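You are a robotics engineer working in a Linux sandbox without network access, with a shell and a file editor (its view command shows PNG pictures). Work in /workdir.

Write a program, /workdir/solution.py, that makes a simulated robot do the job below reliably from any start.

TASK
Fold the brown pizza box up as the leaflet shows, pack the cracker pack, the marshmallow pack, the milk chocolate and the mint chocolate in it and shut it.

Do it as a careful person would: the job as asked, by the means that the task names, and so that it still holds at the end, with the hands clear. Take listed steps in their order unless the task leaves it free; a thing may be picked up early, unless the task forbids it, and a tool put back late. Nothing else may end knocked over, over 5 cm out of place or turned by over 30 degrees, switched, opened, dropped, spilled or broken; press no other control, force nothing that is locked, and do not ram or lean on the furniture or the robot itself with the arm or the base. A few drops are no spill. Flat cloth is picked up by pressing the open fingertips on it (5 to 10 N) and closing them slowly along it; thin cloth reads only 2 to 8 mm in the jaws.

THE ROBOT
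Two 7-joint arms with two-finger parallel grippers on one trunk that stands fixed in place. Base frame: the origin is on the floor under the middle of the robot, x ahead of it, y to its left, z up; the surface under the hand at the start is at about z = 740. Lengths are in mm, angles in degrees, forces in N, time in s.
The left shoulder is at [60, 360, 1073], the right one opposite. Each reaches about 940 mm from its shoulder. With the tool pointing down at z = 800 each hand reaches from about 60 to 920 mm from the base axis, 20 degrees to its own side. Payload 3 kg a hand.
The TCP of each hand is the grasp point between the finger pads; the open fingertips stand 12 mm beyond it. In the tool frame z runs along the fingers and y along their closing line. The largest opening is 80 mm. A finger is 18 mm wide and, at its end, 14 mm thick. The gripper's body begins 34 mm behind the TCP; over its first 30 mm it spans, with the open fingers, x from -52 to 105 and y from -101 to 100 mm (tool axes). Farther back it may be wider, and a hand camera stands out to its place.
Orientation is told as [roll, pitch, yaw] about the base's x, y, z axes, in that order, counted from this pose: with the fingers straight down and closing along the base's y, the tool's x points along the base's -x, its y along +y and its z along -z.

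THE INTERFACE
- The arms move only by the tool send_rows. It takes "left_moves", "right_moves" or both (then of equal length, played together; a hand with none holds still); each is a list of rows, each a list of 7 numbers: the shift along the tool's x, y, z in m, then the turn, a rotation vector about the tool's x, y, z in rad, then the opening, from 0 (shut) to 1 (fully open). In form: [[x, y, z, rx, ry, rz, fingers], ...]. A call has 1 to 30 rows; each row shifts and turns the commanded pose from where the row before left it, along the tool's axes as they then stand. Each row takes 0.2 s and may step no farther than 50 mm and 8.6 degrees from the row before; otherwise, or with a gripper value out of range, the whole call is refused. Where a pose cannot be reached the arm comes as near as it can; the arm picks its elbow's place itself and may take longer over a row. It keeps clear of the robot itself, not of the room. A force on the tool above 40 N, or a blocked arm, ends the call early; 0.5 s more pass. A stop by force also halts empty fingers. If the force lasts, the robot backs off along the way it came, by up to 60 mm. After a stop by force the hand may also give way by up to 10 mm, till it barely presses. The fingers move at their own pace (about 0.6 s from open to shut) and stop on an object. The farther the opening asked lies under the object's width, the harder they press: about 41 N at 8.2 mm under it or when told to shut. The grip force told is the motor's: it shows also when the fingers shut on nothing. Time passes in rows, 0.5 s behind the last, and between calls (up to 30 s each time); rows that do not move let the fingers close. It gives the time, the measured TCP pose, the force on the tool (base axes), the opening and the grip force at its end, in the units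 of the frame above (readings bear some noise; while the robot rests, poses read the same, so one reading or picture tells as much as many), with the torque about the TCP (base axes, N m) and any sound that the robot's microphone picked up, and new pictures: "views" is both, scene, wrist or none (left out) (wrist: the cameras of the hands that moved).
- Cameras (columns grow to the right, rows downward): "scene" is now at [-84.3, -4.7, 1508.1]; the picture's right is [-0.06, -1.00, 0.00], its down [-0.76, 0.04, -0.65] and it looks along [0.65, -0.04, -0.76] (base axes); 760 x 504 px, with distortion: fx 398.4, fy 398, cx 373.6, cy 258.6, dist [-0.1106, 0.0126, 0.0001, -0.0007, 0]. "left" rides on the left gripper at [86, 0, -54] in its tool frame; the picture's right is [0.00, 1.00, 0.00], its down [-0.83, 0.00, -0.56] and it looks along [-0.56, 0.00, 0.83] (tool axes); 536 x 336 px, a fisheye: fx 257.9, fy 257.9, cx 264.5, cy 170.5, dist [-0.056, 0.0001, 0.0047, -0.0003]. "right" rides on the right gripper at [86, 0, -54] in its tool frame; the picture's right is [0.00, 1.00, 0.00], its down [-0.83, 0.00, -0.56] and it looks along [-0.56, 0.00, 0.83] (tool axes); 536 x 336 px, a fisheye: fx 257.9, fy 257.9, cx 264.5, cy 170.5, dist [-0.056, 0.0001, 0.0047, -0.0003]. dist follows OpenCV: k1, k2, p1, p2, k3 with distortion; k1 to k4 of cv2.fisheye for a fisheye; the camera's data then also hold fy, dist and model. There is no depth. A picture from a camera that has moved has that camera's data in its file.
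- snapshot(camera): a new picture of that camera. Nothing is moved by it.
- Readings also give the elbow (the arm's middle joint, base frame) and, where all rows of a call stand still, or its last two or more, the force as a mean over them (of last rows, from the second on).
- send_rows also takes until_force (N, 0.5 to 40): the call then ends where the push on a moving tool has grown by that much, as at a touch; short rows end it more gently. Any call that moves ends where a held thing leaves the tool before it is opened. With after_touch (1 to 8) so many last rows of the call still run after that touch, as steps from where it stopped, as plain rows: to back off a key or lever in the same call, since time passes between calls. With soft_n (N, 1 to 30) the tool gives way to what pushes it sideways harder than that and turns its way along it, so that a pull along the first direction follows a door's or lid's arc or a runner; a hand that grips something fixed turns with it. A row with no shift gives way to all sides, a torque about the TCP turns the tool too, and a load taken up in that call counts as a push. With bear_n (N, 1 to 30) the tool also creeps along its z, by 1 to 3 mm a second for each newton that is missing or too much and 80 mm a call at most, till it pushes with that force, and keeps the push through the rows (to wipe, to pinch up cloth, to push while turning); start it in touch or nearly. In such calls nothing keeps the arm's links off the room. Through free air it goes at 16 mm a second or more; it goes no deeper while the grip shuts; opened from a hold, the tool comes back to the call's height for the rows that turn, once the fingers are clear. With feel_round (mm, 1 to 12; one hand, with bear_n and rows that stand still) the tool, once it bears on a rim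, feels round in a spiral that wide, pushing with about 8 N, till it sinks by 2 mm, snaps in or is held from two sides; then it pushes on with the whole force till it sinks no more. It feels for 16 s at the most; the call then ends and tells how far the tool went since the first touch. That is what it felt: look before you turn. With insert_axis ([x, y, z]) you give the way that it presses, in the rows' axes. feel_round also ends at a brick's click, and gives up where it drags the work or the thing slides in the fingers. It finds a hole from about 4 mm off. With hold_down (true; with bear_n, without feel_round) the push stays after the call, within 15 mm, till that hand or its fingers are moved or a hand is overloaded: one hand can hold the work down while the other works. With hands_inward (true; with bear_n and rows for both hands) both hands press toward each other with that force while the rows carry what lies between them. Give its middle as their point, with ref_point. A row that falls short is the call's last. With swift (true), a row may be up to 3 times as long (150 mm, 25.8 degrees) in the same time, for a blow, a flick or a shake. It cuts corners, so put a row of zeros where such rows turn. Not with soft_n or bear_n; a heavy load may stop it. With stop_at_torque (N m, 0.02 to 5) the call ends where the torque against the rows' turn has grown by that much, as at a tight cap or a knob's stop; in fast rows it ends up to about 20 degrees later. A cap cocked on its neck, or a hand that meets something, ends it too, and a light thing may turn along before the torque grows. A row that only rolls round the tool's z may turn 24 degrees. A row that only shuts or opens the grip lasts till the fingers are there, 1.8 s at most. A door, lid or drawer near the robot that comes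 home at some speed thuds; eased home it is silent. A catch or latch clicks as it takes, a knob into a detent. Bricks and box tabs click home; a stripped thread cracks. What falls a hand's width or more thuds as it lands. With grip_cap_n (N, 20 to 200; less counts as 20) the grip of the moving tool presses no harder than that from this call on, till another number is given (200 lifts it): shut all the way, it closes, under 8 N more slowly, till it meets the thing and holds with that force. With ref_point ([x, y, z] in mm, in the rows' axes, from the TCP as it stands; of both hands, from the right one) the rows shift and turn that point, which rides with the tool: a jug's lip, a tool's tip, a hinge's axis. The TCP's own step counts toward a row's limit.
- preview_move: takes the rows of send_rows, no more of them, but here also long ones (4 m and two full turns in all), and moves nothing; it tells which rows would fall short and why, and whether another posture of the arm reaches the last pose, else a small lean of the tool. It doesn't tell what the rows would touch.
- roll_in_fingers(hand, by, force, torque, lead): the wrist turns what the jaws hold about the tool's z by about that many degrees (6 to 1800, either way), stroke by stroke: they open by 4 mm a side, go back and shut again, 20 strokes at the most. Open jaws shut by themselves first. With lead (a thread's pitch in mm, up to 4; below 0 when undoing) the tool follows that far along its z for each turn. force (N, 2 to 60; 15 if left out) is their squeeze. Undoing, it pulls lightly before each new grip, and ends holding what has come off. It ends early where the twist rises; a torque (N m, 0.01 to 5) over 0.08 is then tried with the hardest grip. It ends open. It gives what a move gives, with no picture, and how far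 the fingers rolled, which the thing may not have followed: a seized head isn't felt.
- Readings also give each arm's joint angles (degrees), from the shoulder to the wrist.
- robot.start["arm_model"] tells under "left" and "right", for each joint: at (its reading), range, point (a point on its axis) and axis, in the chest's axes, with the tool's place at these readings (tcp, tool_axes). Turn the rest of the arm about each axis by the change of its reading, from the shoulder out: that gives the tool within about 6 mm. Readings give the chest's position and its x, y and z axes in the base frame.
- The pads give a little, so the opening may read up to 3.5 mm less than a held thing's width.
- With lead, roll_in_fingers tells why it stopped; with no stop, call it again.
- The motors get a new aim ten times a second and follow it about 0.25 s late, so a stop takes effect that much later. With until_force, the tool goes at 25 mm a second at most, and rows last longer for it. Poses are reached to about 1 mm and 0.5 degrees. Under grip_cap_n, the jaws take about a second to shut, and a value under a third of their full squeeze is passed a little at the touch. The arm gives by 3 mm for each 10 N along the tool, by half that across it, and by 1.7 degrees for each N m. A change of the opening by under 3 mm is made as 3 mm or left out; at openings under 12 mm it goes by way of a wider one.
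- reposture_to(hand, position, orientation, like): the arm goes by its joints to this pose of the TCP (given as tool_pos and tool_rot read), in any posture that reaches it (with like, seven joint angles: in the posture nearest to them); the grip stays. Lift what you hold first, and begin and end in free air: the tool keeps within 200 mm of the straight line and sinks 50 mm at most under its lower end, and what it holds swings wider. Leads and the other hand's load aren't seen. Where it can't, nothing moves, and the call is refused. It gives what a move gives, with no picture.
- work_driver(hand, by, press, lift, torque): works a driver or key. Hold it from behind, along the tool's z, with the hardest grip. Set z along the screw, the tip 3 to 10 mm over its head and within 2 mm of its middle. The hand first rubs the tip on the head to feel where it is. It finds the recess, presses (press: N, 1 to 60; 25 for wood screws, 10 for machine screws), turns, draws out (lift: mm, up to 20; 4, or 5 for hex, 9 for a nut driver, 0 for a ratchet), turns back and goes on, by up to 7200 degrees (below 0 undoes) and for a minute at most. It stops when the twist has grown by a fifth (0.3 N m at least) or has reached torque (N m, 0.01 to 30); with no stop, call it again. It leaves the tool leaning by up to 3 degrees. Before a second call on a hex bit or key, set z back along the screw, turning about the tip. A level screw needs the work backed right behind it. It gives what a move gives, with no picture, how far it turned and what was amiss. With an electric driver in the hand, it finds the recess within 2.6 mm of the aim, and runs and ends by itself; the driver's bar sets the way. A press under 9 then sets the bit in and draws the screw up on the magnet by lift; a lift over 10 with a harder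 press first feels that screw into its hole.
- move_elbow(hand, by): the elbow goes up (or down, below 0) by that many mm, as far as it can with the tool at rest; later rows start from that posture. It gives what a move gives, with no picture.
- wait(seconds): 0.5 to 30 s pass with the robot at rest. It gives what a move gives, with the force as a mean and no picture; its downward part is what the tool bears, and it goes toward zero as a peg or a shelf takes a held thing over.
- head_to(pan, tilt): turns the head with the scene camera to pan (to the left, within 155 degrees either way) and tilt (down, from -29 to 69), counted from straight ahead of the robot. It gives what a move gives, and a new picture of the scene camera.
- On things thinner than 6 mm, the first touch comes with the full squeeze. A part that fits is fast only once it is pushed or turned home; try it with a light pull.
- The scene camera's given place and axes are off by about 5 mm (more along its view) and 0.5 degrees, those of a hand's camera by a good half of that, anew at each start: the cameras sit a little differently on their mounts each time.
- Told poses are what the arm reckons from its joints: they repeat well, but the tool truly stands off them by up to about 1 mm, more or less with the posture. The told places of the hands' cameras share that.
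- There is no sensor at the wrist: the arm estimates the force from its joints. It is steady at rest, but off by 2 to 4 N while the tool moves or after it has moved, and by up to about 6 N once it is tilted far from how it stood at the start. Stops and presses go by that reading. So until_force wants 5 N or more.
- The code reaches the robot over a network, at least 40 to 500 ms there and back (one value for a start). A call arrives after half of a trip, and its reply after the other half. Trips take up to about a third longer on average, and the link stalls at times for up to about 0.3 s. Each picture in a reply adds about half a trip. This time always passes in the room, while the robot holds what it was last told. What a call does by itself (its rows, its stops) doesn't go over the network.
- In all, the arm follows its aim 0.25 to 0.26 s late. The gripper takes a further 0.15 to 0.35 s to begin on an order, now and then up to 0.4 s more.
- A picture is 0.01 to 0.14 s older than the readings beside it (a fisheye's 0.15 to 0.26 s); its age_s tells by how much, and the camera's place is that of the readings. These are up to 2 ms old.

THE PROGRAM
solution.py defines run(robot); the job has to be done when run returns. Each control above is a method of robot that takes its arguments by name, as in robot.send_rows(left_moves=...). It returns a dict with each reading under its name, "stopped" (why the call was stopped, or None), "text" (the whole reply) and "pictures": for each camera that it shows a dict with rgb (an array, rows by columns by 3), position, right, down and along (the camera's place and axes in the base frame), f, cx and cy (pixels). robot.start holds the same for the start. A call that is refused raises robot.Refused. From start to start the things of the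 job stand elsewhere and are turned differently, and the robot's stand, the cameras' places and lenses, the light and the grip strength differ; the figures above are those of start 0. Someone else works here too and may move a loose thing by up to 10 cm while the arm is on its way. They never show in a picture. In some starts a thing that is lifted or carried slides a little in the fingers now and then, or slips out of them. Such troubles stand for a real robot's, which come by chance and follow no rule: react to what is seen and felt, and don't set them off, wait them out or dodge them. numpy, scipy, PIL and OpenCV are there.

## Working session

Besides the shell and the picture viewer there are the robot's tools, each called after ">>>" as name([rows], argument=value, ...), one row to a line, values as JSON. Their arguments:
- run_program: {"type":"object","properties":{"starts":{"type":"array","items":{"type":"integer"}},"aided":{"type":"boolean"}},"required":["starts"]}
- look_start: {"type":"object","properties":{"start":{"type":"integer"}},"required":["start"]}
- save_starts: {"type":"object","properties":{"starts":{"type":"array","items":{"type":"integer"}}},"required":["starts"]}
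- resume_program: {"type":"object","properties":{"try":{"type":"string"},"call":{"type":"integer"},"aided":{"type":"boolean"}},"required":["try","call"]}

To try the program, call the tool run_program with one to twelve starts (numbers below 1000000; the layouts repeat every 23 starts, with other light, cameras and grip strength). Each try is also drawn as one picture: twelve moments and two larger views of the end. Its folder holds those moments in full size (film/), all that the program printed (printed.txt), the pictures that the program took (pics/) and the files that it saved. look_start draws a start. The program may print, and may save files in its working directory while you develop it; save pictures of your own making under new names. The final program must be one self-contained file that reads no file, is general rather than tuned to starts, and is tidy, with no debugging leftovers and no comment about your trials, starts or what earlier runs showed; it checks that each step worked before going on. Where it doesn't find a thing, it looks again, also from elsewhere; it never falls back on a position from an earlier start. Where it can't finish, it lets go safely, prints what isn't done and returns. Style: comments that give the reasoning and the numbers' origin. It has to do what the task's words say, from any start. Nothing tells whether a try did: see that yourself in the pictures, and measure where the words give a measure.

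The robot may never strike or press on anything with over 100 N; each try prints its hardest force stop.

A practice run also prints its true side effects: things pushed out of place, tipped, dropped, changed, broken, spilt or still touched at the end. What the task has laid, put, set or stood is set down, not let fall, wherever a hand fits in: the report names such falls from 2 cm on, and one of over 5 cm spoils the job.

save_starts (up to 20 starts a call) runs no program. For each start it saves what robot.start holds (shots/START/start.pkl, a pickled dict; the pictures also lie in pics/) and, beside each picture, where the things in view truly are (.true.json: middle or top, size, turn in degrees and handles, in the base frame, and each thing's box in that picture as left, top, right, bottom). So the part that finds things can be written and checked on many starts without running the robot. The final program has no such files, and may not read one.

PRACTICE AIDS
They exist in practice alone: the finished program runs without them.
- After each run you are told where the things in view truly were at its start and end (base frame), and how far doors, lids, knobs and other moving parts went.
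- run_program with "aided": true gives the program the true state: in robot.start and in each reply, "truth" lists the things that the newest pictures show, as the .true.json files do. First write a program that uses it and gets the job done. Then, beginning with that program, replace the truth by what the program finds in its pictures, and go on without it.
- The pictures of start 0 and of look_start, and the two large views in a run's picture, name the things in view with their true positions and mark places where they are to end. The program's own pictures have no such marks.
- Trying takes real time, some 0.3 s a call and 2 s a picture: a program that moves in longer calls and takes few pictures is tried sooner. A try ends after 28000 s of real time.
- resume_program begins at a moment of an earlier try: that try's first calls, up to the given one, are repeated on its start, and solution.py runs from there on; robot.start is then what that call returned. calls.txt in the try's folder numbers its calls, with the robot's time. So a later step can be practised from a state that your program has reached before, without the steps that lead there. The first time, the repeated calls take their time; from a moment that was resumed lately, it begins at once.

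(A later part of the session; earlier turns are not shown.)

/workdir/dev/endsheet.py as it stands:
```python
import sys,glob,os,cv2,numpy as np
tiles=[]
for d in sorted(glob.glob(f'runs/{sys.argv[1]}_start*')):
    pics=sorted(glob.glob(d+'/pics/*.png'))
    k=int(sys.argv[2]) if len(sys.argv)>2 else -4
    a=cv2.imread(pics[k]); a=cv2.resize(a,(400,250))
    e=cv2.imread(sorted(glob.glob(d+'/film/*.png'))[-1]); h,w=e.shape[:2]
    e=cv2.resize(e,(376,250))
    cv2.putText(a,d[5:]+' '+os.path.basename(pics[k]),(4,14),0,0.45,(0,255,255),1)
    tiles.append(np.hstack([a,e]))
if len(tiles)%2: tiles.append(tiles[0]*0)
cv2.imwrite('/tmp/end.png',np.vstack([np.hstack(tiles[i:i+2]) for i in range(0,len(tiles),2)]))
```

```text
truly, at the start (base frame, mm): brown pizza box middle [515.0, -88.0, 741.0], turned -141.0 degrees; cracker pack middle [881.0, 86.0, 751.0], turned 104.0 degrees; brown pizza box inside top [516.0, -89.0, 743.0], turned -141.0 degrees; marshmallow pack middle [684.0, 112.0, 752.0], turned -2.0 degrees; milk chocolate middle [775.0, -106.0, 748.0], turned 131.0 degrees; mint chocolate middle [630.0, 191.0, 748.0], turned -158.0 degrees; brown pizza box right back ear middle [501.0, -236.0, 741.0], turned to 0.0 degrees (shut 90.0, open 0.0); brown pizza box right side middle [434.0, -152.0, 741.0], turned to 0.0 degrees (shut 90.0, open 0.0); brown pizza box left front ear middle [526.0, 62.0, 741.0], turned to -0.0 degrees (shut 90.0, open 0.0); brown pizza box back wall middle [582.0, -172.0, 741.0], turned to -0.0 degrees (shut 90.0, open 0.0); brown pizza box right lid wing middle [576.0, -313.0, 741.0], turned to 0.0 degrees (shut 90.0, open 0.0); brown pizza box inner wall middle [413.0, 39.0, 741.0], turned to 0.0 degrees (shut 90.0, open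 0.0); brown pizza box wall top middle [430.0, 18.0, 741.0], turned to -0.0 degrees (shut 90.0, open 0.0); brown pizza box front wall middle [447.0, -3.0, 741.0], turned to -0.0 degrees (shut 90.0, open 0.0); brown pizza box lid middle [647.0, -253.0, 741.0], turned to 0.0 degrees (shut 90.0, open 0.0); brown pizza box right front ear middle [365.0, -66.0, 741.0], turned to -0.0 degrees (shut 90.0, open 0.0)
truly, at the end (base frame, mm): brown pizza box inside top [436.0, -76.0, 743.0], turned -89.0 degrees; brown pizza box right lid wing middle [440.0, -151.0, 770.0], turned to 88.2 degrees (shut 90.0, open 0.0); brown pizza box right side middle [436.0, -155.0, 766.0], turned to 89.3 degrees (shut 90.0, open 0.0); brown pizza box lid middle [441.0, -75.0, 789.0], turned to 93.0 degrees (shut 90.0, open 0.0); brown pizza box wall top middle [353.0, -77.0, 790.0], turned to 87.4 degrees (shut 90.0, open 0.0); brown pizza box back wall middle [519.0, -74.0, 766.0], turned to 87.4 degrees (shut 90.0, open 0.0); brown pizza box lid flap middle [362.0, -77.0, 769.0], turned to 86.6 degrees (shut 90.0, open 0.0); brown pizza box inner wall middle [357.0, -77.0, 766.0], turned to 91.7 degrees (shut 90.0, open 0.0); brown pizza box front wall middle [350.0, -77.0, 766.0], turned to 89.4 degrees (shut 90.0, open 0.0)
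truly, parts that move: brown pizza box right back ear turns from 90 (shut) to 0 (open) degrees: 0 at the start, -10.1 to 147.2 on the way, 89.4 at the end; brown pizza box right side turns from 90 (shut) to 0 (open) degrees: 0 at the start, 0 to 140.9 on the way, 89.3 at the end; brown pizza box left front ear turns from 90 (shut) to 0 (open) degrees: -0 at the start, -9.6 to 148.3 on the way, 89.6 at the end; brown pizza box back wall turns from 90 (shut) to 0 (open) degrees: -0 at the start, -1.2 to 90.5 on the way, 87.4 at the end; brown pizza box right lid wing turns from 90 (shut) to 0 (open) degrees: 0 at the start, 0 to 153.6 on the way, 88.2 at the end; brown pizza box inner wall turns from 90 (shut) to 0 (open) degrees: 0 at the start, 0 to 109.4 on the way, 91.7 at the end; brown pizza box wall top turns from 90 (shut) to 0 (open) degrees: -0 at the start, -0 to 98.6 on the way, 87.4 at the end; brown pizza box front wall turns from 90 (shut) to 0 (open) degrees: -0 at the start, -0 to 91 on the way, 89.4 at the end
The box is folded, packed and shut.

start 251: the program ran to its end; ended at 921 s after 420 calls; force stops 0; side effects: none; picture: runs/083_start251/film.png
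truly, at the start (base frame, mm): brown pizza box middle [571.0, -134.0, 741.0], turned -151.0 degrees; cracker pack middle [923.0, -175.0, 751.0], turned 149.0 degrees; brown pizza box inside top [572.0, -136.0, 743.0], turned -151.0 degrees; marshmallow pack middle [798.0, 60.0, 752.0], turned 1.0 degrees; milk chocolate middle [748.0, -65.0, 748.0], turned -34.0 degrees; mint chocolate middle [663.0, 90.0, 748.0], turned -174.0 degrees; brown pizza box right back ear middle [533.0, -278.0, 741.0], turned to 0.0 degrees (shut 90.0, open 0.0); brown pizza box right side middle [480.0, -184.0, 741.0], turned to -0.0 degrees (shut 90.0, open 0.0); brown pizza box back wall middle [623.0, -229.0, 741.0], turned to -0.0 degrees (shut 90.0, open 0.0); brown pizza box right lid wing middle [593.0, -367.0, 741.0], turned to 0.0 degrees (shut 90.0, open 0.0); brown pizza box left front ear middle [608.0, 12.0, 741.0], turned to -0.0 degrees (shut 90.0, open 0.0); brown pizza box inner wall middle [492.0, 9.0, 741.0], turned to -0.0 degrees (shut 90.0, open 0.0); brown pizza box right front ear middle [428.0, -87.0, 741.0], turned to -0.0 degrees (shut 90.0, open 0.0); brown pizza box lid middle [673.0, -319.0, 741.0], turned to 0.0 degrees (shut 90.0, open 0.0); brown pizza box wall top middle [505.0, -15.0, 741.0], turned to -0.0 degrees (shut 90.0, open 0.0); brown pizza box front wall middle [519.0, -39.0, 741.0], turned to -0.0 degrees (shut 90.0, open 0.0)
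truly, at the end (base frame, mm): brown pizza box inside top [502.0, -153.0, 743.0], turned -90.0 degrees; brown pizza box right lid wing middle [505.0, -228.0, 769.0], turned to 89.1 degrees (shut 90.0, open 0.0); brown pizza box right side middle [500.0, -232.0, 766.0], turned to 89.4 degrees (shut 90.0, open 0.0); brown pizza box wall top middle [419.0, -154.0, 790.0], turned to 85.5 degrees (shut 90.0, open 0.0); brown pizza box lid middle [507.0, -153.0, 788.0], turned to 93.6 degrees (shut 90.0, open 0.0); brown pizza box lid flap middle [427.0, -154.0, 767.0], turned to 86.1 degrees (shut 90.0, open 0.0); brown pizza box inner wall middle [423.0, -154.0, 766.0], turned to 93.6 degrees (shut 90.0, open 0.0); brown pizza box front wall middle [416.0, -154.0, 766.0], turned to 89.4 degrees (shut 90.0, open 0.0); brown pizza box back wall middle [585.0, -152.0, 766.0], turned to 87.4 degrees (shut 90.0, open 0.0); brown pizza box left lid wing middle [504.0, -78.0, 769.0], turned to 88.4 degrees (shut 90.0, open 0.0); brown pizza box left side middle [499.0, -74.0, 766.0], turned to 89.4 degrees (shut 90.0, open 0.0)
truly, parts that move: brown pizza box right back ear turns from 90 (shut) to 0 (open) degrees: 0 at the start, -9.3 to 148.3 on the way, 89.5 at the end; brown pizza box right side turns from 90 (shut) to 0 (open) degrees: -0 at the start, -0 to 140.6 on the way, 89.4 at the end; brown pizza box back wall turns from 90 (shut) to 0 (open) degrees: -0 at the start, -1.1 to 90.5 on the way, 87.4 at the end; brown pizza box right lid wing turns from 90 (shut) to 0 (open) degrees: 0 at the start, 0 to 155.3 on the way, 89.1 at the end; brown pizza box left front ear turns from 90 (shut) to 0 (open) degrees: -0 at the start, -7.4 to 148 on the way, 89.6 at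 the end; brown pizza box inner wall turns from 90 (shut) to 0 (open) degrees: -0 at the start, -0 to 105.2 on the way, 93.6 at the end; brown pizza box right front ear turns from 90 (shut) to 0 (open) degrees: -0 at the start, -9.1 to 148.2 on the way, 89.6 at the end; brown pizza box lid turns from 90 (shut) to 0 (open) degrees: 0 at the start, -1 to 93.6 on the way, 93.6 at the end
The box is folded, packed and shut.

start 252: the program ran to its end; ended at 743 s after 379 calls; force stops 0; side effects: none; picture: runs/083_start252/film.png
truly, at the start (base frame, mm): brown pizza box middle [506.0, -189.0, 741.0], turned -77.0 degrees; cracker pack middle [815.0, 28.0, 751.0], turned -123.0 degrees; brown pizza box inside top [508.0, -188.0, 743.0], turned -77.0 degrees; marshmallow pack middle [588.0, 152.0, 752.0], turned 50.0 degrees; milk chocolate middle [459.0, 90.0, 748.0], turned 104.0 degrees; mint chocolate middle [579.0, 8.0, 748.0], turned -9.0 degrees; brown pizza box front wall middle [401.0, -212.0, 741.0], turned to -0.0 degrees (shut 90.0, open 0.0); brown pizza box right side middle [529.0, -289.0, 741.0], turned to -0.0 degrees (shut 90.0, open 0.0); brown pizza box wall top middle [374.0, -218.0, 741.0], turned to -0.0 degrees (shut 90.0, open 0.0); brown pizza box left side middle [484.0, -88.0, 741.0], turned to 0.0 degrees (shut 90.0, open 0.0); brown pizza box right front ear middle [421.0, -313.0, 741.0], turned to -0.0 degrees (shut 90.0, open 0.0); brown pizza box back wall middle [612.0, -165.0, 741.0], turned to -0.0 degrees (shut 90.0, open 0.0); brown pizza box inner wall middle [348.0, -224.0, 741.0], turned to -0.0 degrees (shut 90.0, open 0.0); brown pizza box left front ear middle [377.0, -112.0, 741.0], turned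 to -0.0 degrees (shut 90.0, open 0.0); brown pizza box right back ear middle [634.0, -266.0, 741.0], turned to 0.0 degrees (shut 90.0, open 0.0); brown pizza box left back ear middle [589.0, -65.0, 741.0], turned to 0.0 degrees (shut 90.0, open 0.0)
truly, at the end (base frame, mm): brown pizza box inside top [483.0, -132.0, 743.0], turned -89.0 degrees; brown pizza box right lid wing middle [487.0, -207.0, 769.0], turned to 88.3 degrees (shut 90.0, open 0.0); brown pizza box right side middle [483.0, -211.0, 766.0], turned to 89.4 degrees (shut 90.0, open 0.0); brown pizza box lid middle [489.0, -131.0, 788.0], turned to 93.9 degrees (shut 90.0, open 0.0); brown pizza box wall top middle [401.0, -133.0, 790.0], turned to 86.0 degrees (shut 90.0, open 0.0); brown pizza box lid flap middle [409.0, -133.0, 766.0], turned to 85.8 degrees (shut 90.0, open 0.0); brown pizza box inner wall middle [405.0, -133.0, 766.0], turned to 93.2 degrees (shut 90.0, open 0.0); brown pizza box front wall middle [397.0, -133.0, 766.0], turned to 89.4 degrees (shut 90.0, open 0.0); brown pizza box back wall middle [567.0, -130.0, 766.0], turned to 87.4 degrees (shut 90.0, open 0.0); brown pizza box left lid wing middle [485.0, -56.0, 769.0], turned to 88.2 degrees (shut 90.0, open 0.0); brown pizza box left side middle [481.0, -52.0, 766.0], turned to 89.4 degrees (shut 90.0, open 0.0)
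truly, parts that move: brown pizza box front wall turns from 90 (shut) to 0 (open) degrees: -0 at the start, -0.2 to 91.3 on the way, 89.4 at the end; brown pizza box right side turns from 90 (shut) to 0 (open) degrees: -0 at the start, -0 to 139.5 on the way, 89.4 at the end; brown pizza box wall top turns from 90 (shut) to 0 (open) degrees: -0 at the start, -0.4 to 98.7 on the way, 86 at the end; brown pizza box left side turns from 90 (shut) to 0 (open) degrees: 0 at the start, 0 to 140.4 on the way, 89.4 at the end; brown pizza box right front ear turns from 90 (shut) to 0 (open) degrees: -0 at the start, -6.8 to 147.4 on the way, 89.6 at the end; brown pizza box back wall turns from 90 (shut) to 0 (open) degrees: -0 at the start, -1.1 to 90.5 on the way, 87.4 at the end; brown pizza box inner wall turns from 90 (shut) to 0 (open) degrees: -0 at the start, -0 to 108.5 on the way, 93.2 at the end; brown pizza box left front ear turns from 90 (shut) to 0 (open) degrees: -0 at the start, -8.6 to 148.3 on the way, 89.6 at the end
The box is folded, packed and shut.

start 253: the program ran to its end; ended at 731 s after 377 calls; force stops 0; side effects: none; picture: runs/083_start253/film.png
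truly, at the start (base frame, mm): brown pizza box middle [485.0, -107.0, 741.0], turned -136.0 degrees; cracker pack middle [808.0, 79.0, 751.0], turned 35.0 degrees; brown pizza box inside top [486.0, -109.0, 743.0], turned -136.0 degrees; marshmallow pack middle [543.0, 141.0, 752.0], turned 55.0 degrees; milk chocolate middle [708.0, 164.0, 748.0], turned 4.0 degrees; mint chocolate middle [578.0, 51.0, 748.0], turned -13.0 degrees; brown pizza box left front ear middle [483.0, 43.0, 741.0], turned to -0.0 degrees (shut 90.0, open 0.0); brown pizza box back wall middle [560.0, -186.0, 741.0], turned to -0.0 degrees (shut 90.0, open 0.0); brown pizza box right back ear middle [485.0, -256.0, 741.0], turned to 0.0 degrees (shut 90.0, open 0.0); brown pizza box left back ear middle [634.0, -114.0, 741.0], turned to 0.0 degrees (shut 90.0, open 0.0); brown pizza box lid middle [631.0, -260.0, 741.0], turned to 0.0 degrees (shut 90.0, open 0.0); brown pizza box right side middle [410.0, -179.0, 741.0], turned to 0.0 degrees (shut 90.0, open 0.0); brown pizza box inner wall middle [372.0, 10.0, 741.0], turned to -0.0 degrees (shut 90.0, open 0.0); brown pizza box left side middle [559.0, -36.0, 741.0], turned to 0.0 degrees (shut 90.0, open 0.0); brown pizza box right lid wing middle [566.0, -327.0, 741.0], turned to 0.0 degrees (shut 90.0, open 0.0); brown pizza box wall top middle [391.0, -9.0, 741.0], turned to -0.0 degrees (shut 90.0, open 0.0)
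truly, at the end (base frame, mm): brown pizza box inside top [442.0, -78.0, 743.0], turned -90.0 degrees; brown pizza box right side middle [441.0, -157.0, 766.0], turned to 90.2 degrees (shut 90.0, open 0.0); brown pizza box right lid wing middle [445.0, -153.0, 768.0], turned to 88.5 degrees (shut 90.0, open 0.0); brown pizza box lid middle [448.0, -78.0, 787.0], turned to 94.4 degrees (shut 90.0, open 0.0); brown pizza box wall top middle [359.0, -78.0, 790.0], turned to 88.1 degrees (shut 90.0, open 0.0); brown pizza box back wall middle [526.0, -78.0, 766.0], turned to 87.5 degrees (shut 90.0, open 0.0); brown pizza box lid flap middle [368.0, -78.0, 765.0], turned to 85.2 degrees (shut 90.0, open 0.0); brown pizza box inner wall middle [363.0, -78.0, 766.0], turned to 91.0 degrees (shut 90.0, open 0.0); brown pizza box front wall middle [356.0, -78.0, 766.0], turned to 89.4 degrees (shut 90.0, open 0.0)
truly, parts that move: brown pizza box left front ear turns from 90 (shut) to 0 (open) degrees: -0 at the start, -6.7 to 147.9 on the way, 89.6 at the end; brown pizza box back wall turns from 90 (shut) to 0 (open) degrees: -0 at the start, -1.2 to 90.5 on the way, 87.5 at the end; brown pizza box right back ear turns from 90 (shut) to 0 (open) degrees: 0 at the start, -10.3 to 147.7 on the way, 89.4 at the end; brown pizza box left back ear turns from 90 (shut) to 0 (open) degrees: 0 at the start, -6.9 to 148.4 on the way, 89.4 at the end; brown pizza box lid turns from 90 (shut) to 0 (open) degrees: 0 at the start, -1 to 94.5 on the way, 94.4 at the end; brown pizza box right side turns from 90 (shut) to 0 (open) degrees: 0 at the start, 0 to 141 on the way, 90.2 at the end; brown pizza box inner wall turns from 90 (shut) to 0 (open) degrees: -0 at the start, -0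 to 107.2 on the way, 91 at the end; brown pizza box left side turns from 90 (shut) to 0 (open) degrees: 0 at the start, 0 to 139.4 on the way, 90.3 at the end
The box is folded, packed and shut.

start 254: the program ran to its end; ended at 816 s after 407 calls; force stops 1, the hardest at 45 N; side effects: none; picture: runs/083_start254/film.png
truly, at the start (base frame, mm): brown pizza box middle [545.0, -161.0, 741.0], turned -136.0 degrees; cracker pack middle [886.0, -49.0, 751.0], turned 129.0 degrees; brown pizza box inside top [546.0, -162.0, 743.0], turned -136.0 degrees; marshmallow pack middle [721.0, -16.0, 752.0], turned -139.0 degrees; milk chocolate middle [793.0, -81.0, 748.0], turned -165.0 degrees; mint chocolate middle [739.0, 145.0, 748.0], turned 33.0 degrees; brown pizza box right back ear middle [546.0, -310.0, 741.0], turned to 0.0 degrees (shut 90.0, open 0.0); brown pizza box back wall middle [620.0, -239.0, 741.0], turned to -0.0 degrees (shut 90.0, open 0.0); brown pizza box right side middle [471.0, -233.0, 741.0], turned to 0.0 degrees (shut 90.0, open 0.0); brown pizza box right lid wing middle [628.0, -379.0, 741.0], turned to 0.0 degrees (shut 90.0, open 0.0); brown pizza box lid middle [692.0, -312.0, 741.0], turned to 0.0 degrees (shut 90.0, open 0.0); brown pizza box left back ear middle [693.0, -166.0, 741.0], turned to 0.0 degrees (shut 90.0, open 0.0); brown pizza box left side middle [618.0, -89.0, 741.0], turned to 0.0 degrees (shut 90.0, open 0.0); brown pizza box left lid wing middle [761.0, -249.0, 741.0], turned to 0.0 degrees (shut 90.0, open 0.0); brown pizza box front wall middle [469.0, -84.0, 741.0], turned to -0.0 degrees (shut 90.0, open 0.0); brown pizza box right front ear middle [394.0, -154.0, 741.0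], turned to -0.0 degrees (shut 90.0, open 0.0)
truly, at the end (base frame, mm): brown pizza box inside top [478.0, -172.0, 743.0], turned -90.0 degrees; brown pizza box right lid wing middle [481.0, -247.0, 770.0], turned to 88.0 degrees (shut 90.0, open 0.0); brown pizza box right side middle [476.0, -251.0, 766.0], turned to 89.3 degrees (shut 90.0, open 0.0); brown pizza box lid middle [483.0, -172.0, 788.0], turned to 93.4 degrees (shut 90.0, open 0.0); brown pizza box wall top middle [395.0, -172.0, 790.0], turned to 87.6 degrees (shut 90.0, open 0.0); brown pizza box lid flap middle [403.0, -172.0, 768.0], turned to 86.2 degrees (shut 90.0, open 0.0); brown pizza box inner wall middle [399.0, -172.0, 766.0], turned to 91.6 degrees (shut 90.0, open 0.0); brown pizza box front wall middle [392.0, -172.0, 766.0], turned to 89.4 degrees (shut 90.0, open 0.0); brown pizza box back wall middle [561.0, -171.0, 766.0], turned to 87.4 degrees (shut 90.0, open 0.0); brown pizza box left lid wing middle [480.0, -96.0, 770.0], turned to 87.7 degrees (shut 90.0, open 0.0); brown pizza box left side middle [475.0, -92.0, 766.0], turned to 89.3 degrees (shut 90.0, open 0.0)
truly, parts that move: brown pizza box right back ear turns from 90 (shut) to 0 (open) degrees: 0 at the start, -7 to 147.8 on the way, 89.5 at the end; brown pizza box back wall turns from 90 (shut) to 0 (open) degrees: -0 at the start, -1.2 to 90.5 on the way, 87.4 at the end; brown pizza box right side turns from 90 (shut) to 0 (open) degrees: 0 at the start, 0 to 139.5 on the way, 89.3 at the end; brown pizza box right lid wing turns from 90 (shut) to 0 (open) degrees: 0 at the start, 0 to 153.1 on the way, 88 at the end; brown pizza box lid turns from 90 (shut) to 0 (open) degrees: 0 at the start, -1.2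 to 93.4 on the way, 93.4 at the end; brown pizza box left back ear turns from 90 (shut) to 0 (open) degrees: 0 at the start, -8.4 to 148.1 on the way, 89.5 at the end; brown pizza box left side turns from 90 (shut) to 0 (open) degrees: 0 at the start, -0.1 to 140.1 on the way, 89.3 at the end; brown pizza box left lid wing turns from 90 (shut) to 0 (open) degrees: 0 at the start, 0 to 152.2 on the way, 87.7 at the end
The box is folded, packed and shut.

start 255: the program ran to its end; ended at 757 s after 405 calls; force stops 0; side effects: none; picture: runs/083_start255/film.png
truly, at the start (base frame, mm): brown pizza box middle [535.0, -146.0, 741.0], turned -136.0 degrees; cracker pack middle [783.0, -79.0, 751.0], turned -4.0 degrees; brown pizza box inside top [536.0, -147.0, 743.0], turned -136.0 degrees; marshmallow pack middle [698.0, 6.0, 752.0], turned 29.0 degrees; milk chocolate middle [615.0, 118.0, 748.0], turned -40.0 degrees; mint chocolate middle [672.0, 251.0, 748.0], turned -32.0 degrees; brown pizza box right side middle [461.0, -218.0, 741.0], turned to 0.0 degrees (shut 90.0, open 0.0); brown pizza box right back ear middle [536.0, -295.0, 741.0], turned to 0.0 degrees (shut 90.0, open 0.0); brown pizza box right front ear middle [384.0, -138.0, 741.0], turned to -0.0 degrees (shut 90.0, open 0.0); brown pizza box back wall middle [610.0, -223.0, 741.0], turned to -0.0 degrees (shut 90.0, open 0.0); brown pizza box front wall middle [459.0, -68.0, 741.0], turned to -0.0 degrees (shut 90.0, open 0.0); brown pizza box left front ear middle [532.0, 5.0, 741.0], turned to -0.0 degrees (shut 90.0, open 0.0); brown pizza box wall top middle [440.0, -48.0, 741.0], turned to -0.0 degrees (shut 90.0, open 0.0); brown pizza box inner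 wall middle [422.0, -29.0, 741.0], turned to 0.0 degrees (shut 90.0, open 0.0); brown pizza box left side middle [609.0, -74.0, 741.0], turned to 0.0 degrees (shut 90.0, open 0.0); brown pizza box right lid wing middle [617.0, -364.0, 741.0], turned to 0.0 degrees (shut 90.0, open 0.0)
truly, at the end (base frame, mm): brown pizza box inside top [443.0, -75.0, 743.0], turned -89.0 degrees; brown pizza box right side middle [443.0, -154.0, 766.0], turned to 89.8 degrees (shut 90.0, open 0.0); brown pizza box right lid wing middle [448.0, -149.0, 768.0], turned to 89.6 degrees (shut 90.0, open 0.0); brown pizza box lid middle [449.0, -75.0, 787.0], turned to 94.3 degrees (shut 90.0, open 0.0); brown pizza box wall top middle [361.0, -77.0, 790.0], turned to 86.2 degrees (shut 90.0, open 0.0); brown pizza box back wall middle [527.0, -73.0, 766.0], turned to 87.5 degrees (shut 90.0, open 0.0); brown pizza box lid flap middle [369.0, -76.0, 765.0], turned to 85.4 degrees (shut 90.0, open 0.0); brown pizza box inner wall middle [364.0, -77.0, 766.0], turned to 93.0 degrees (shut 90.0, open 0.0); brown pizza box front wall middle [357.0, -77.0, 766.0], turned to 89.4 degrees (shut 90.0, open 0.0)
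truly, parts that move: brown pizza box right side turns from 90 (shut) to 0 (open) degrees: 0 at the start, 0 to 141.7 on the way, 89.8 at the end; brown pizza box right back ear turns from 90 (shut) to 0 (open) degrees: 0 at the start, -11.7 to 148.5 on the way, 89.4 at the end; brown pizza box right front ear turns from 90 (shut) to 0 (open) degrees: -0 at the start, -11.4 to 148.2 on the way, 89.6 at the end; brown pizza box back wall turns from 90 (shut) to 0 (open) degrees: -0 at the start, -1 to 90.5 on the way, 87.5 at the end; brown pizza box front wall turns from 90 (shut) to 0 (open) degrees: -0 at the start, -0 to 91.2 on the way, 89.4 at the end; brown pizza box left front ear turns from 90 (shut) to 0 (open) degrees: -0 at the start, -8.8 to 148.3 on the way, 89.6 at the end; brown pizza box wall top turns from 90 (shut) to 0 (open) degrees: -0 at the start, -0 to 98.7 on the way, 86.2 at the end; brown pizza box inner wall turns from 90 (shut) to 0 (open) degrees: 0 at the start, 0 to 108.9 on the way, 93 at the end
The box is folded, packed and shut.
```

```bash
cd /workdir; cmp solution.py dev/final_077.py && echo same; python3 dev/endsheet.py 083 -4; grep -H -v "folded, packed and shut" runs/08[23]_start*/printed.txt
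```

```text
same
runs/082_start232/printed.txt:The cracker pack slipped out.
runs/082_start232/printed.txt:The cracker pack slipped out.
runs/082_start233/printed.txt:The cracker pack slipped out.
runs/082_start240/printed.txt:The cracker pack slipped out.
runs/082_start240/printed.txt:The milk chocolate slipped out.
runs/082_start240/printed.txt:The milk chocolate slipped out.
runs/082_start241/printed.txt:Letting go, since the blank slipped from the fingertips.
runs/083_start245/printed.txt:The mint chocolate slipped out.
runs/083_start247/printed.txt:The mint chocolate slipped out.
```

View /tmp/end.png

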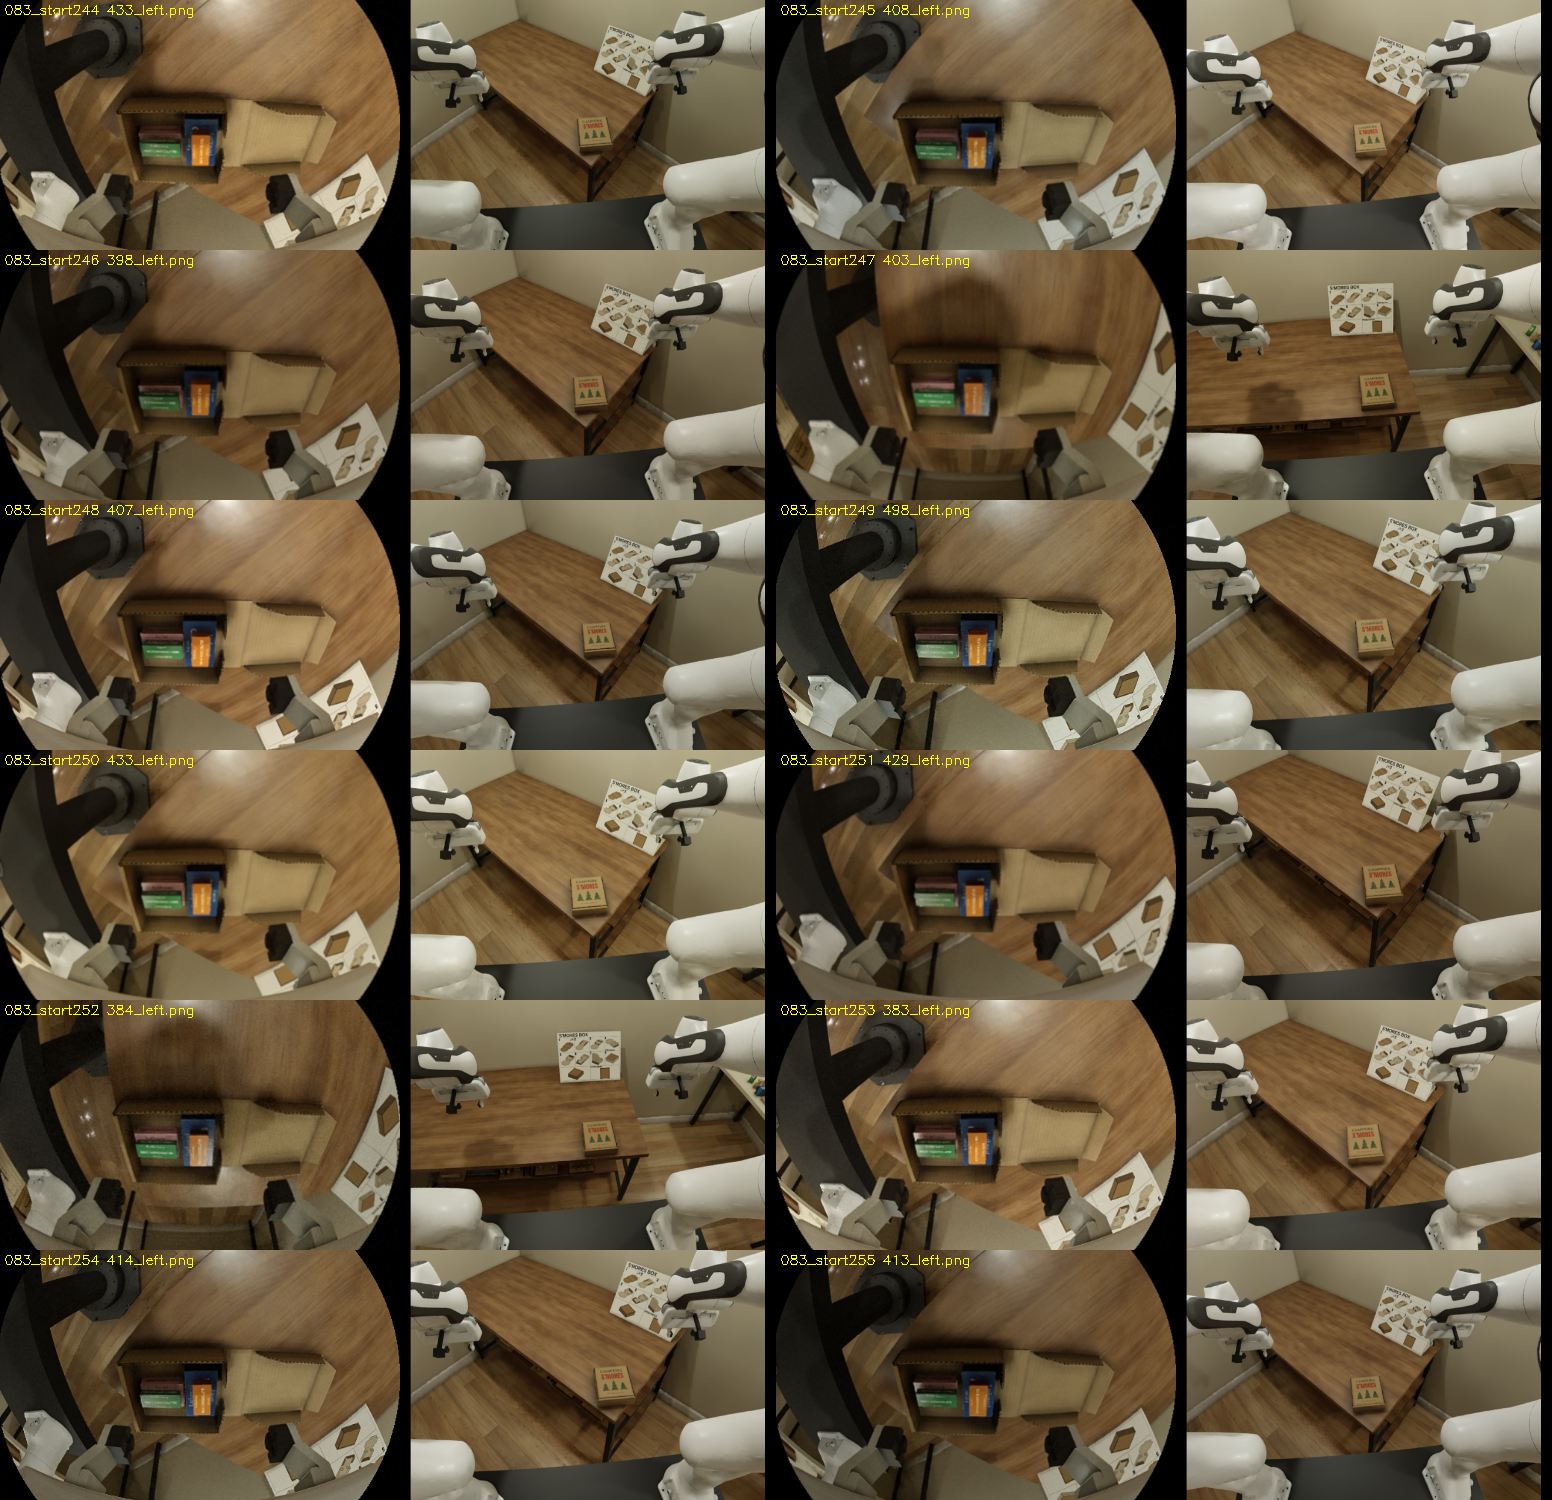

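```bash
cd /workdir; ls runs/083_start255; ls runs | sed 's/_.*//' | uniq -c | awk '{printf "%s:%s ", $2,$1}'; echo; for d in runs/*; do n=$(wc -l < $d/calls.txt 2>/dev/null); echo "$(basename $d) calls=$n :: $(tail -1 $d/printed.txt 2>/dev/null | cut -c1-90)"; done | grep -E "^(00[0-5]|06[5-9]|07[0-5])_" | head -90
```

```text
calls.txt
film
film.png
pics
printed.txt
solution.py
003:1 004:1 005:1 006:1 007:1 008:1 009:1 010:1 011:1 012:1 013:1 014:1 015:1 016:1 017:1 018:1 019:1 020:1 021:1 022:1 023:1 024:1 025:1 026:1 027:1 028:1 029:1 030:1 031:1 032:1 033:1 034:1 035:1 036:1 037:1 038:1 039:1 040:1 041:1 043:6 044:4 045:1 046:4 047:4 048:1 049:4 050:1 051:4 052:4 053:4 054:4 055:4 056:8 057:8 058:8 059:4 060:4 061:8 062:4 063:4 064:4 065:4 066:4 067:8 068:8 069:12 070:4 071:4 072:8 073:4 074:8 075:4 076:12 082:12 083:12 
003_start0 calls=52 :: right front ear {'name': 'brown pizza box right front ear', 'centre': [334.0, -99.0, 741.0
004_start17 calls=24 :: {'stopped': None, 'text': 'right hand would fall short: row 1, 2 (row 1: the arm is stretc
005_start17 calls=44 ::     T 60 {'right side': 0.8, 'left back ear': 0.9, 'right back ear': 0.9} ([450.0, -117.0,
065_start102 calls=279 :: let_go 277 t550; 
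065_start105 calls=313 :: let_go 311 t625; 
065_start107 calls=365 :: let_go 363 t723; 
065_start108 calls=390 :: let_go 388 t741; 
066_start105 calls=344 :: let_go 342 t688; 
066_start107 calls=308 :: let_go 306 t610; 
066_start108 calls=336 :: let_go 334 t644; 
066_start109 calls=305 :: let_go 303 t564; 
067_start110 calls=434 :: let_go 432 t850; 
067_start111 calls=414 :: let_go 412 t831; 
067_start112 calls=375 :: let_go 373 t795; 
067_start113 calls=505 :: let_go 503 t1148; 
067_start114 calls=377 :: let_go 375 t751; 
067_start115 calls=389 :: let_go 387 t782; 
067_start116 calls=422 :: let_go 420 t785; 
067_start117 calls=433 :: let_go 431 t885; 
068_start200 calls=376 :: The box is folded, packed and shut.
068_start201 calls=407 :: The box is folded, packed and shut.
068_start202 calls=390 :: The box is folded, packed and shut.
068_start203 calls=465 :: The box is folded, packed and shut.
068_start204 calls=383 :: The box is folded, packed and shut.
068_start205 calls=439 :: The box is folded, packed and shut.
068_start206 calls=410 :: The box is folded, packed and shut.
068_start207 calls=375 :: The box is folded, packed and shut.
069_start208 calls=390 :: The box is folded, packed and shut.
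069_start209 calls=439 :: Stopped at shutting the lid: it did not work in 3 goes.  Not done: shutting the lid.
069_start210 calls=419 :: The box is folded, packed and shut.
069_start211 calls=448 :: The box is folded, packed and shut.
069_start212 calls=407 :: The box is folded, packed and shut.
069_start213 calls=373 :: The box is folded, packed and shut.
069_start214 calls=471 :: The box is folded, packed and shut.
069_start215 calls=392 :: The box is folded, packed and shut.
069_start216 calls=409 :: The box is folded, packed and shut.
069_start217 calls=381 :: The box is folded, packed and shut.
069_start218 calls=429 :: The box is folded, packed and shut.
069_start219 calls=317 :: Stopped at folding the flap: it did not work in 3 goes.  Not done: folding the flap, packi
070_start209 calls=446 :: let_go 444 t946; 
070_start211 calls=400 :: let_go 398 t754; 
070_start217 calls=364 :: let_go 362 t679; 
070_start219 calls=406 :: let_go 404 t792; 
071_start200 calls=497 :: let_go 495 t856; 
071_start204 calls=446 :: let_go 444 t747; 
071_start209 calls=514 :: let_go 512 t982; 
071_start217 calls=406 :: let_go 404 t680; 
072_start102 calls=189 :: let_go 187 t355; 
072_start105 calls=216 :: let_go 214 t389; 
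072_start107 calls=227 :: let_go 225 t415; 
072_start108 calls=232 :: let_go 230 t406; 
072_start110 calls=219 :: let_go 217 t392; 
072_start111 calls=208 :: let_go 206 t408; 
072_start209 calls=222 :: let_go 218 t451; 219 reposture_to REFUSED it found no way there; nothing moved
072_start219 calls=279 :: let_go 277 t480; 
073_start105 calls=246 :: let_go 245 t455; 
073_start107 calls=218 :: 217 reposture_to REFUSED it found no way there; nothing moved
073_start110 calls=214 :: let_go 212 t386; 
073_start219 calls=268 :: let_go 266 t463; 
074_start104 calls=242 :: let_go 240 t459; 
074_start105 calls=194 :: let_go 192 t363; 
074_start107 calls=231 :: let_go 229 t426; 
074_start108 calls=211 :: let_go 209 t380; 
074_start110 calls=214 :: let_go 212 t389; 
074_start113 calls=260 :: let_go 258 t574; 
074_start219 calls=243 :: let_go 241 t445; 
074_start58 calls=227 :: let_go 225 t490; 
075_start204 calls=435 :: let_go 433 t731; 
075_start209 calls=497 :: let_go 495 t977; 
075_start217 calls=415 :: let_go 414 t691; 
075_start219 calls=458 :: let_go 456 t812; 
```

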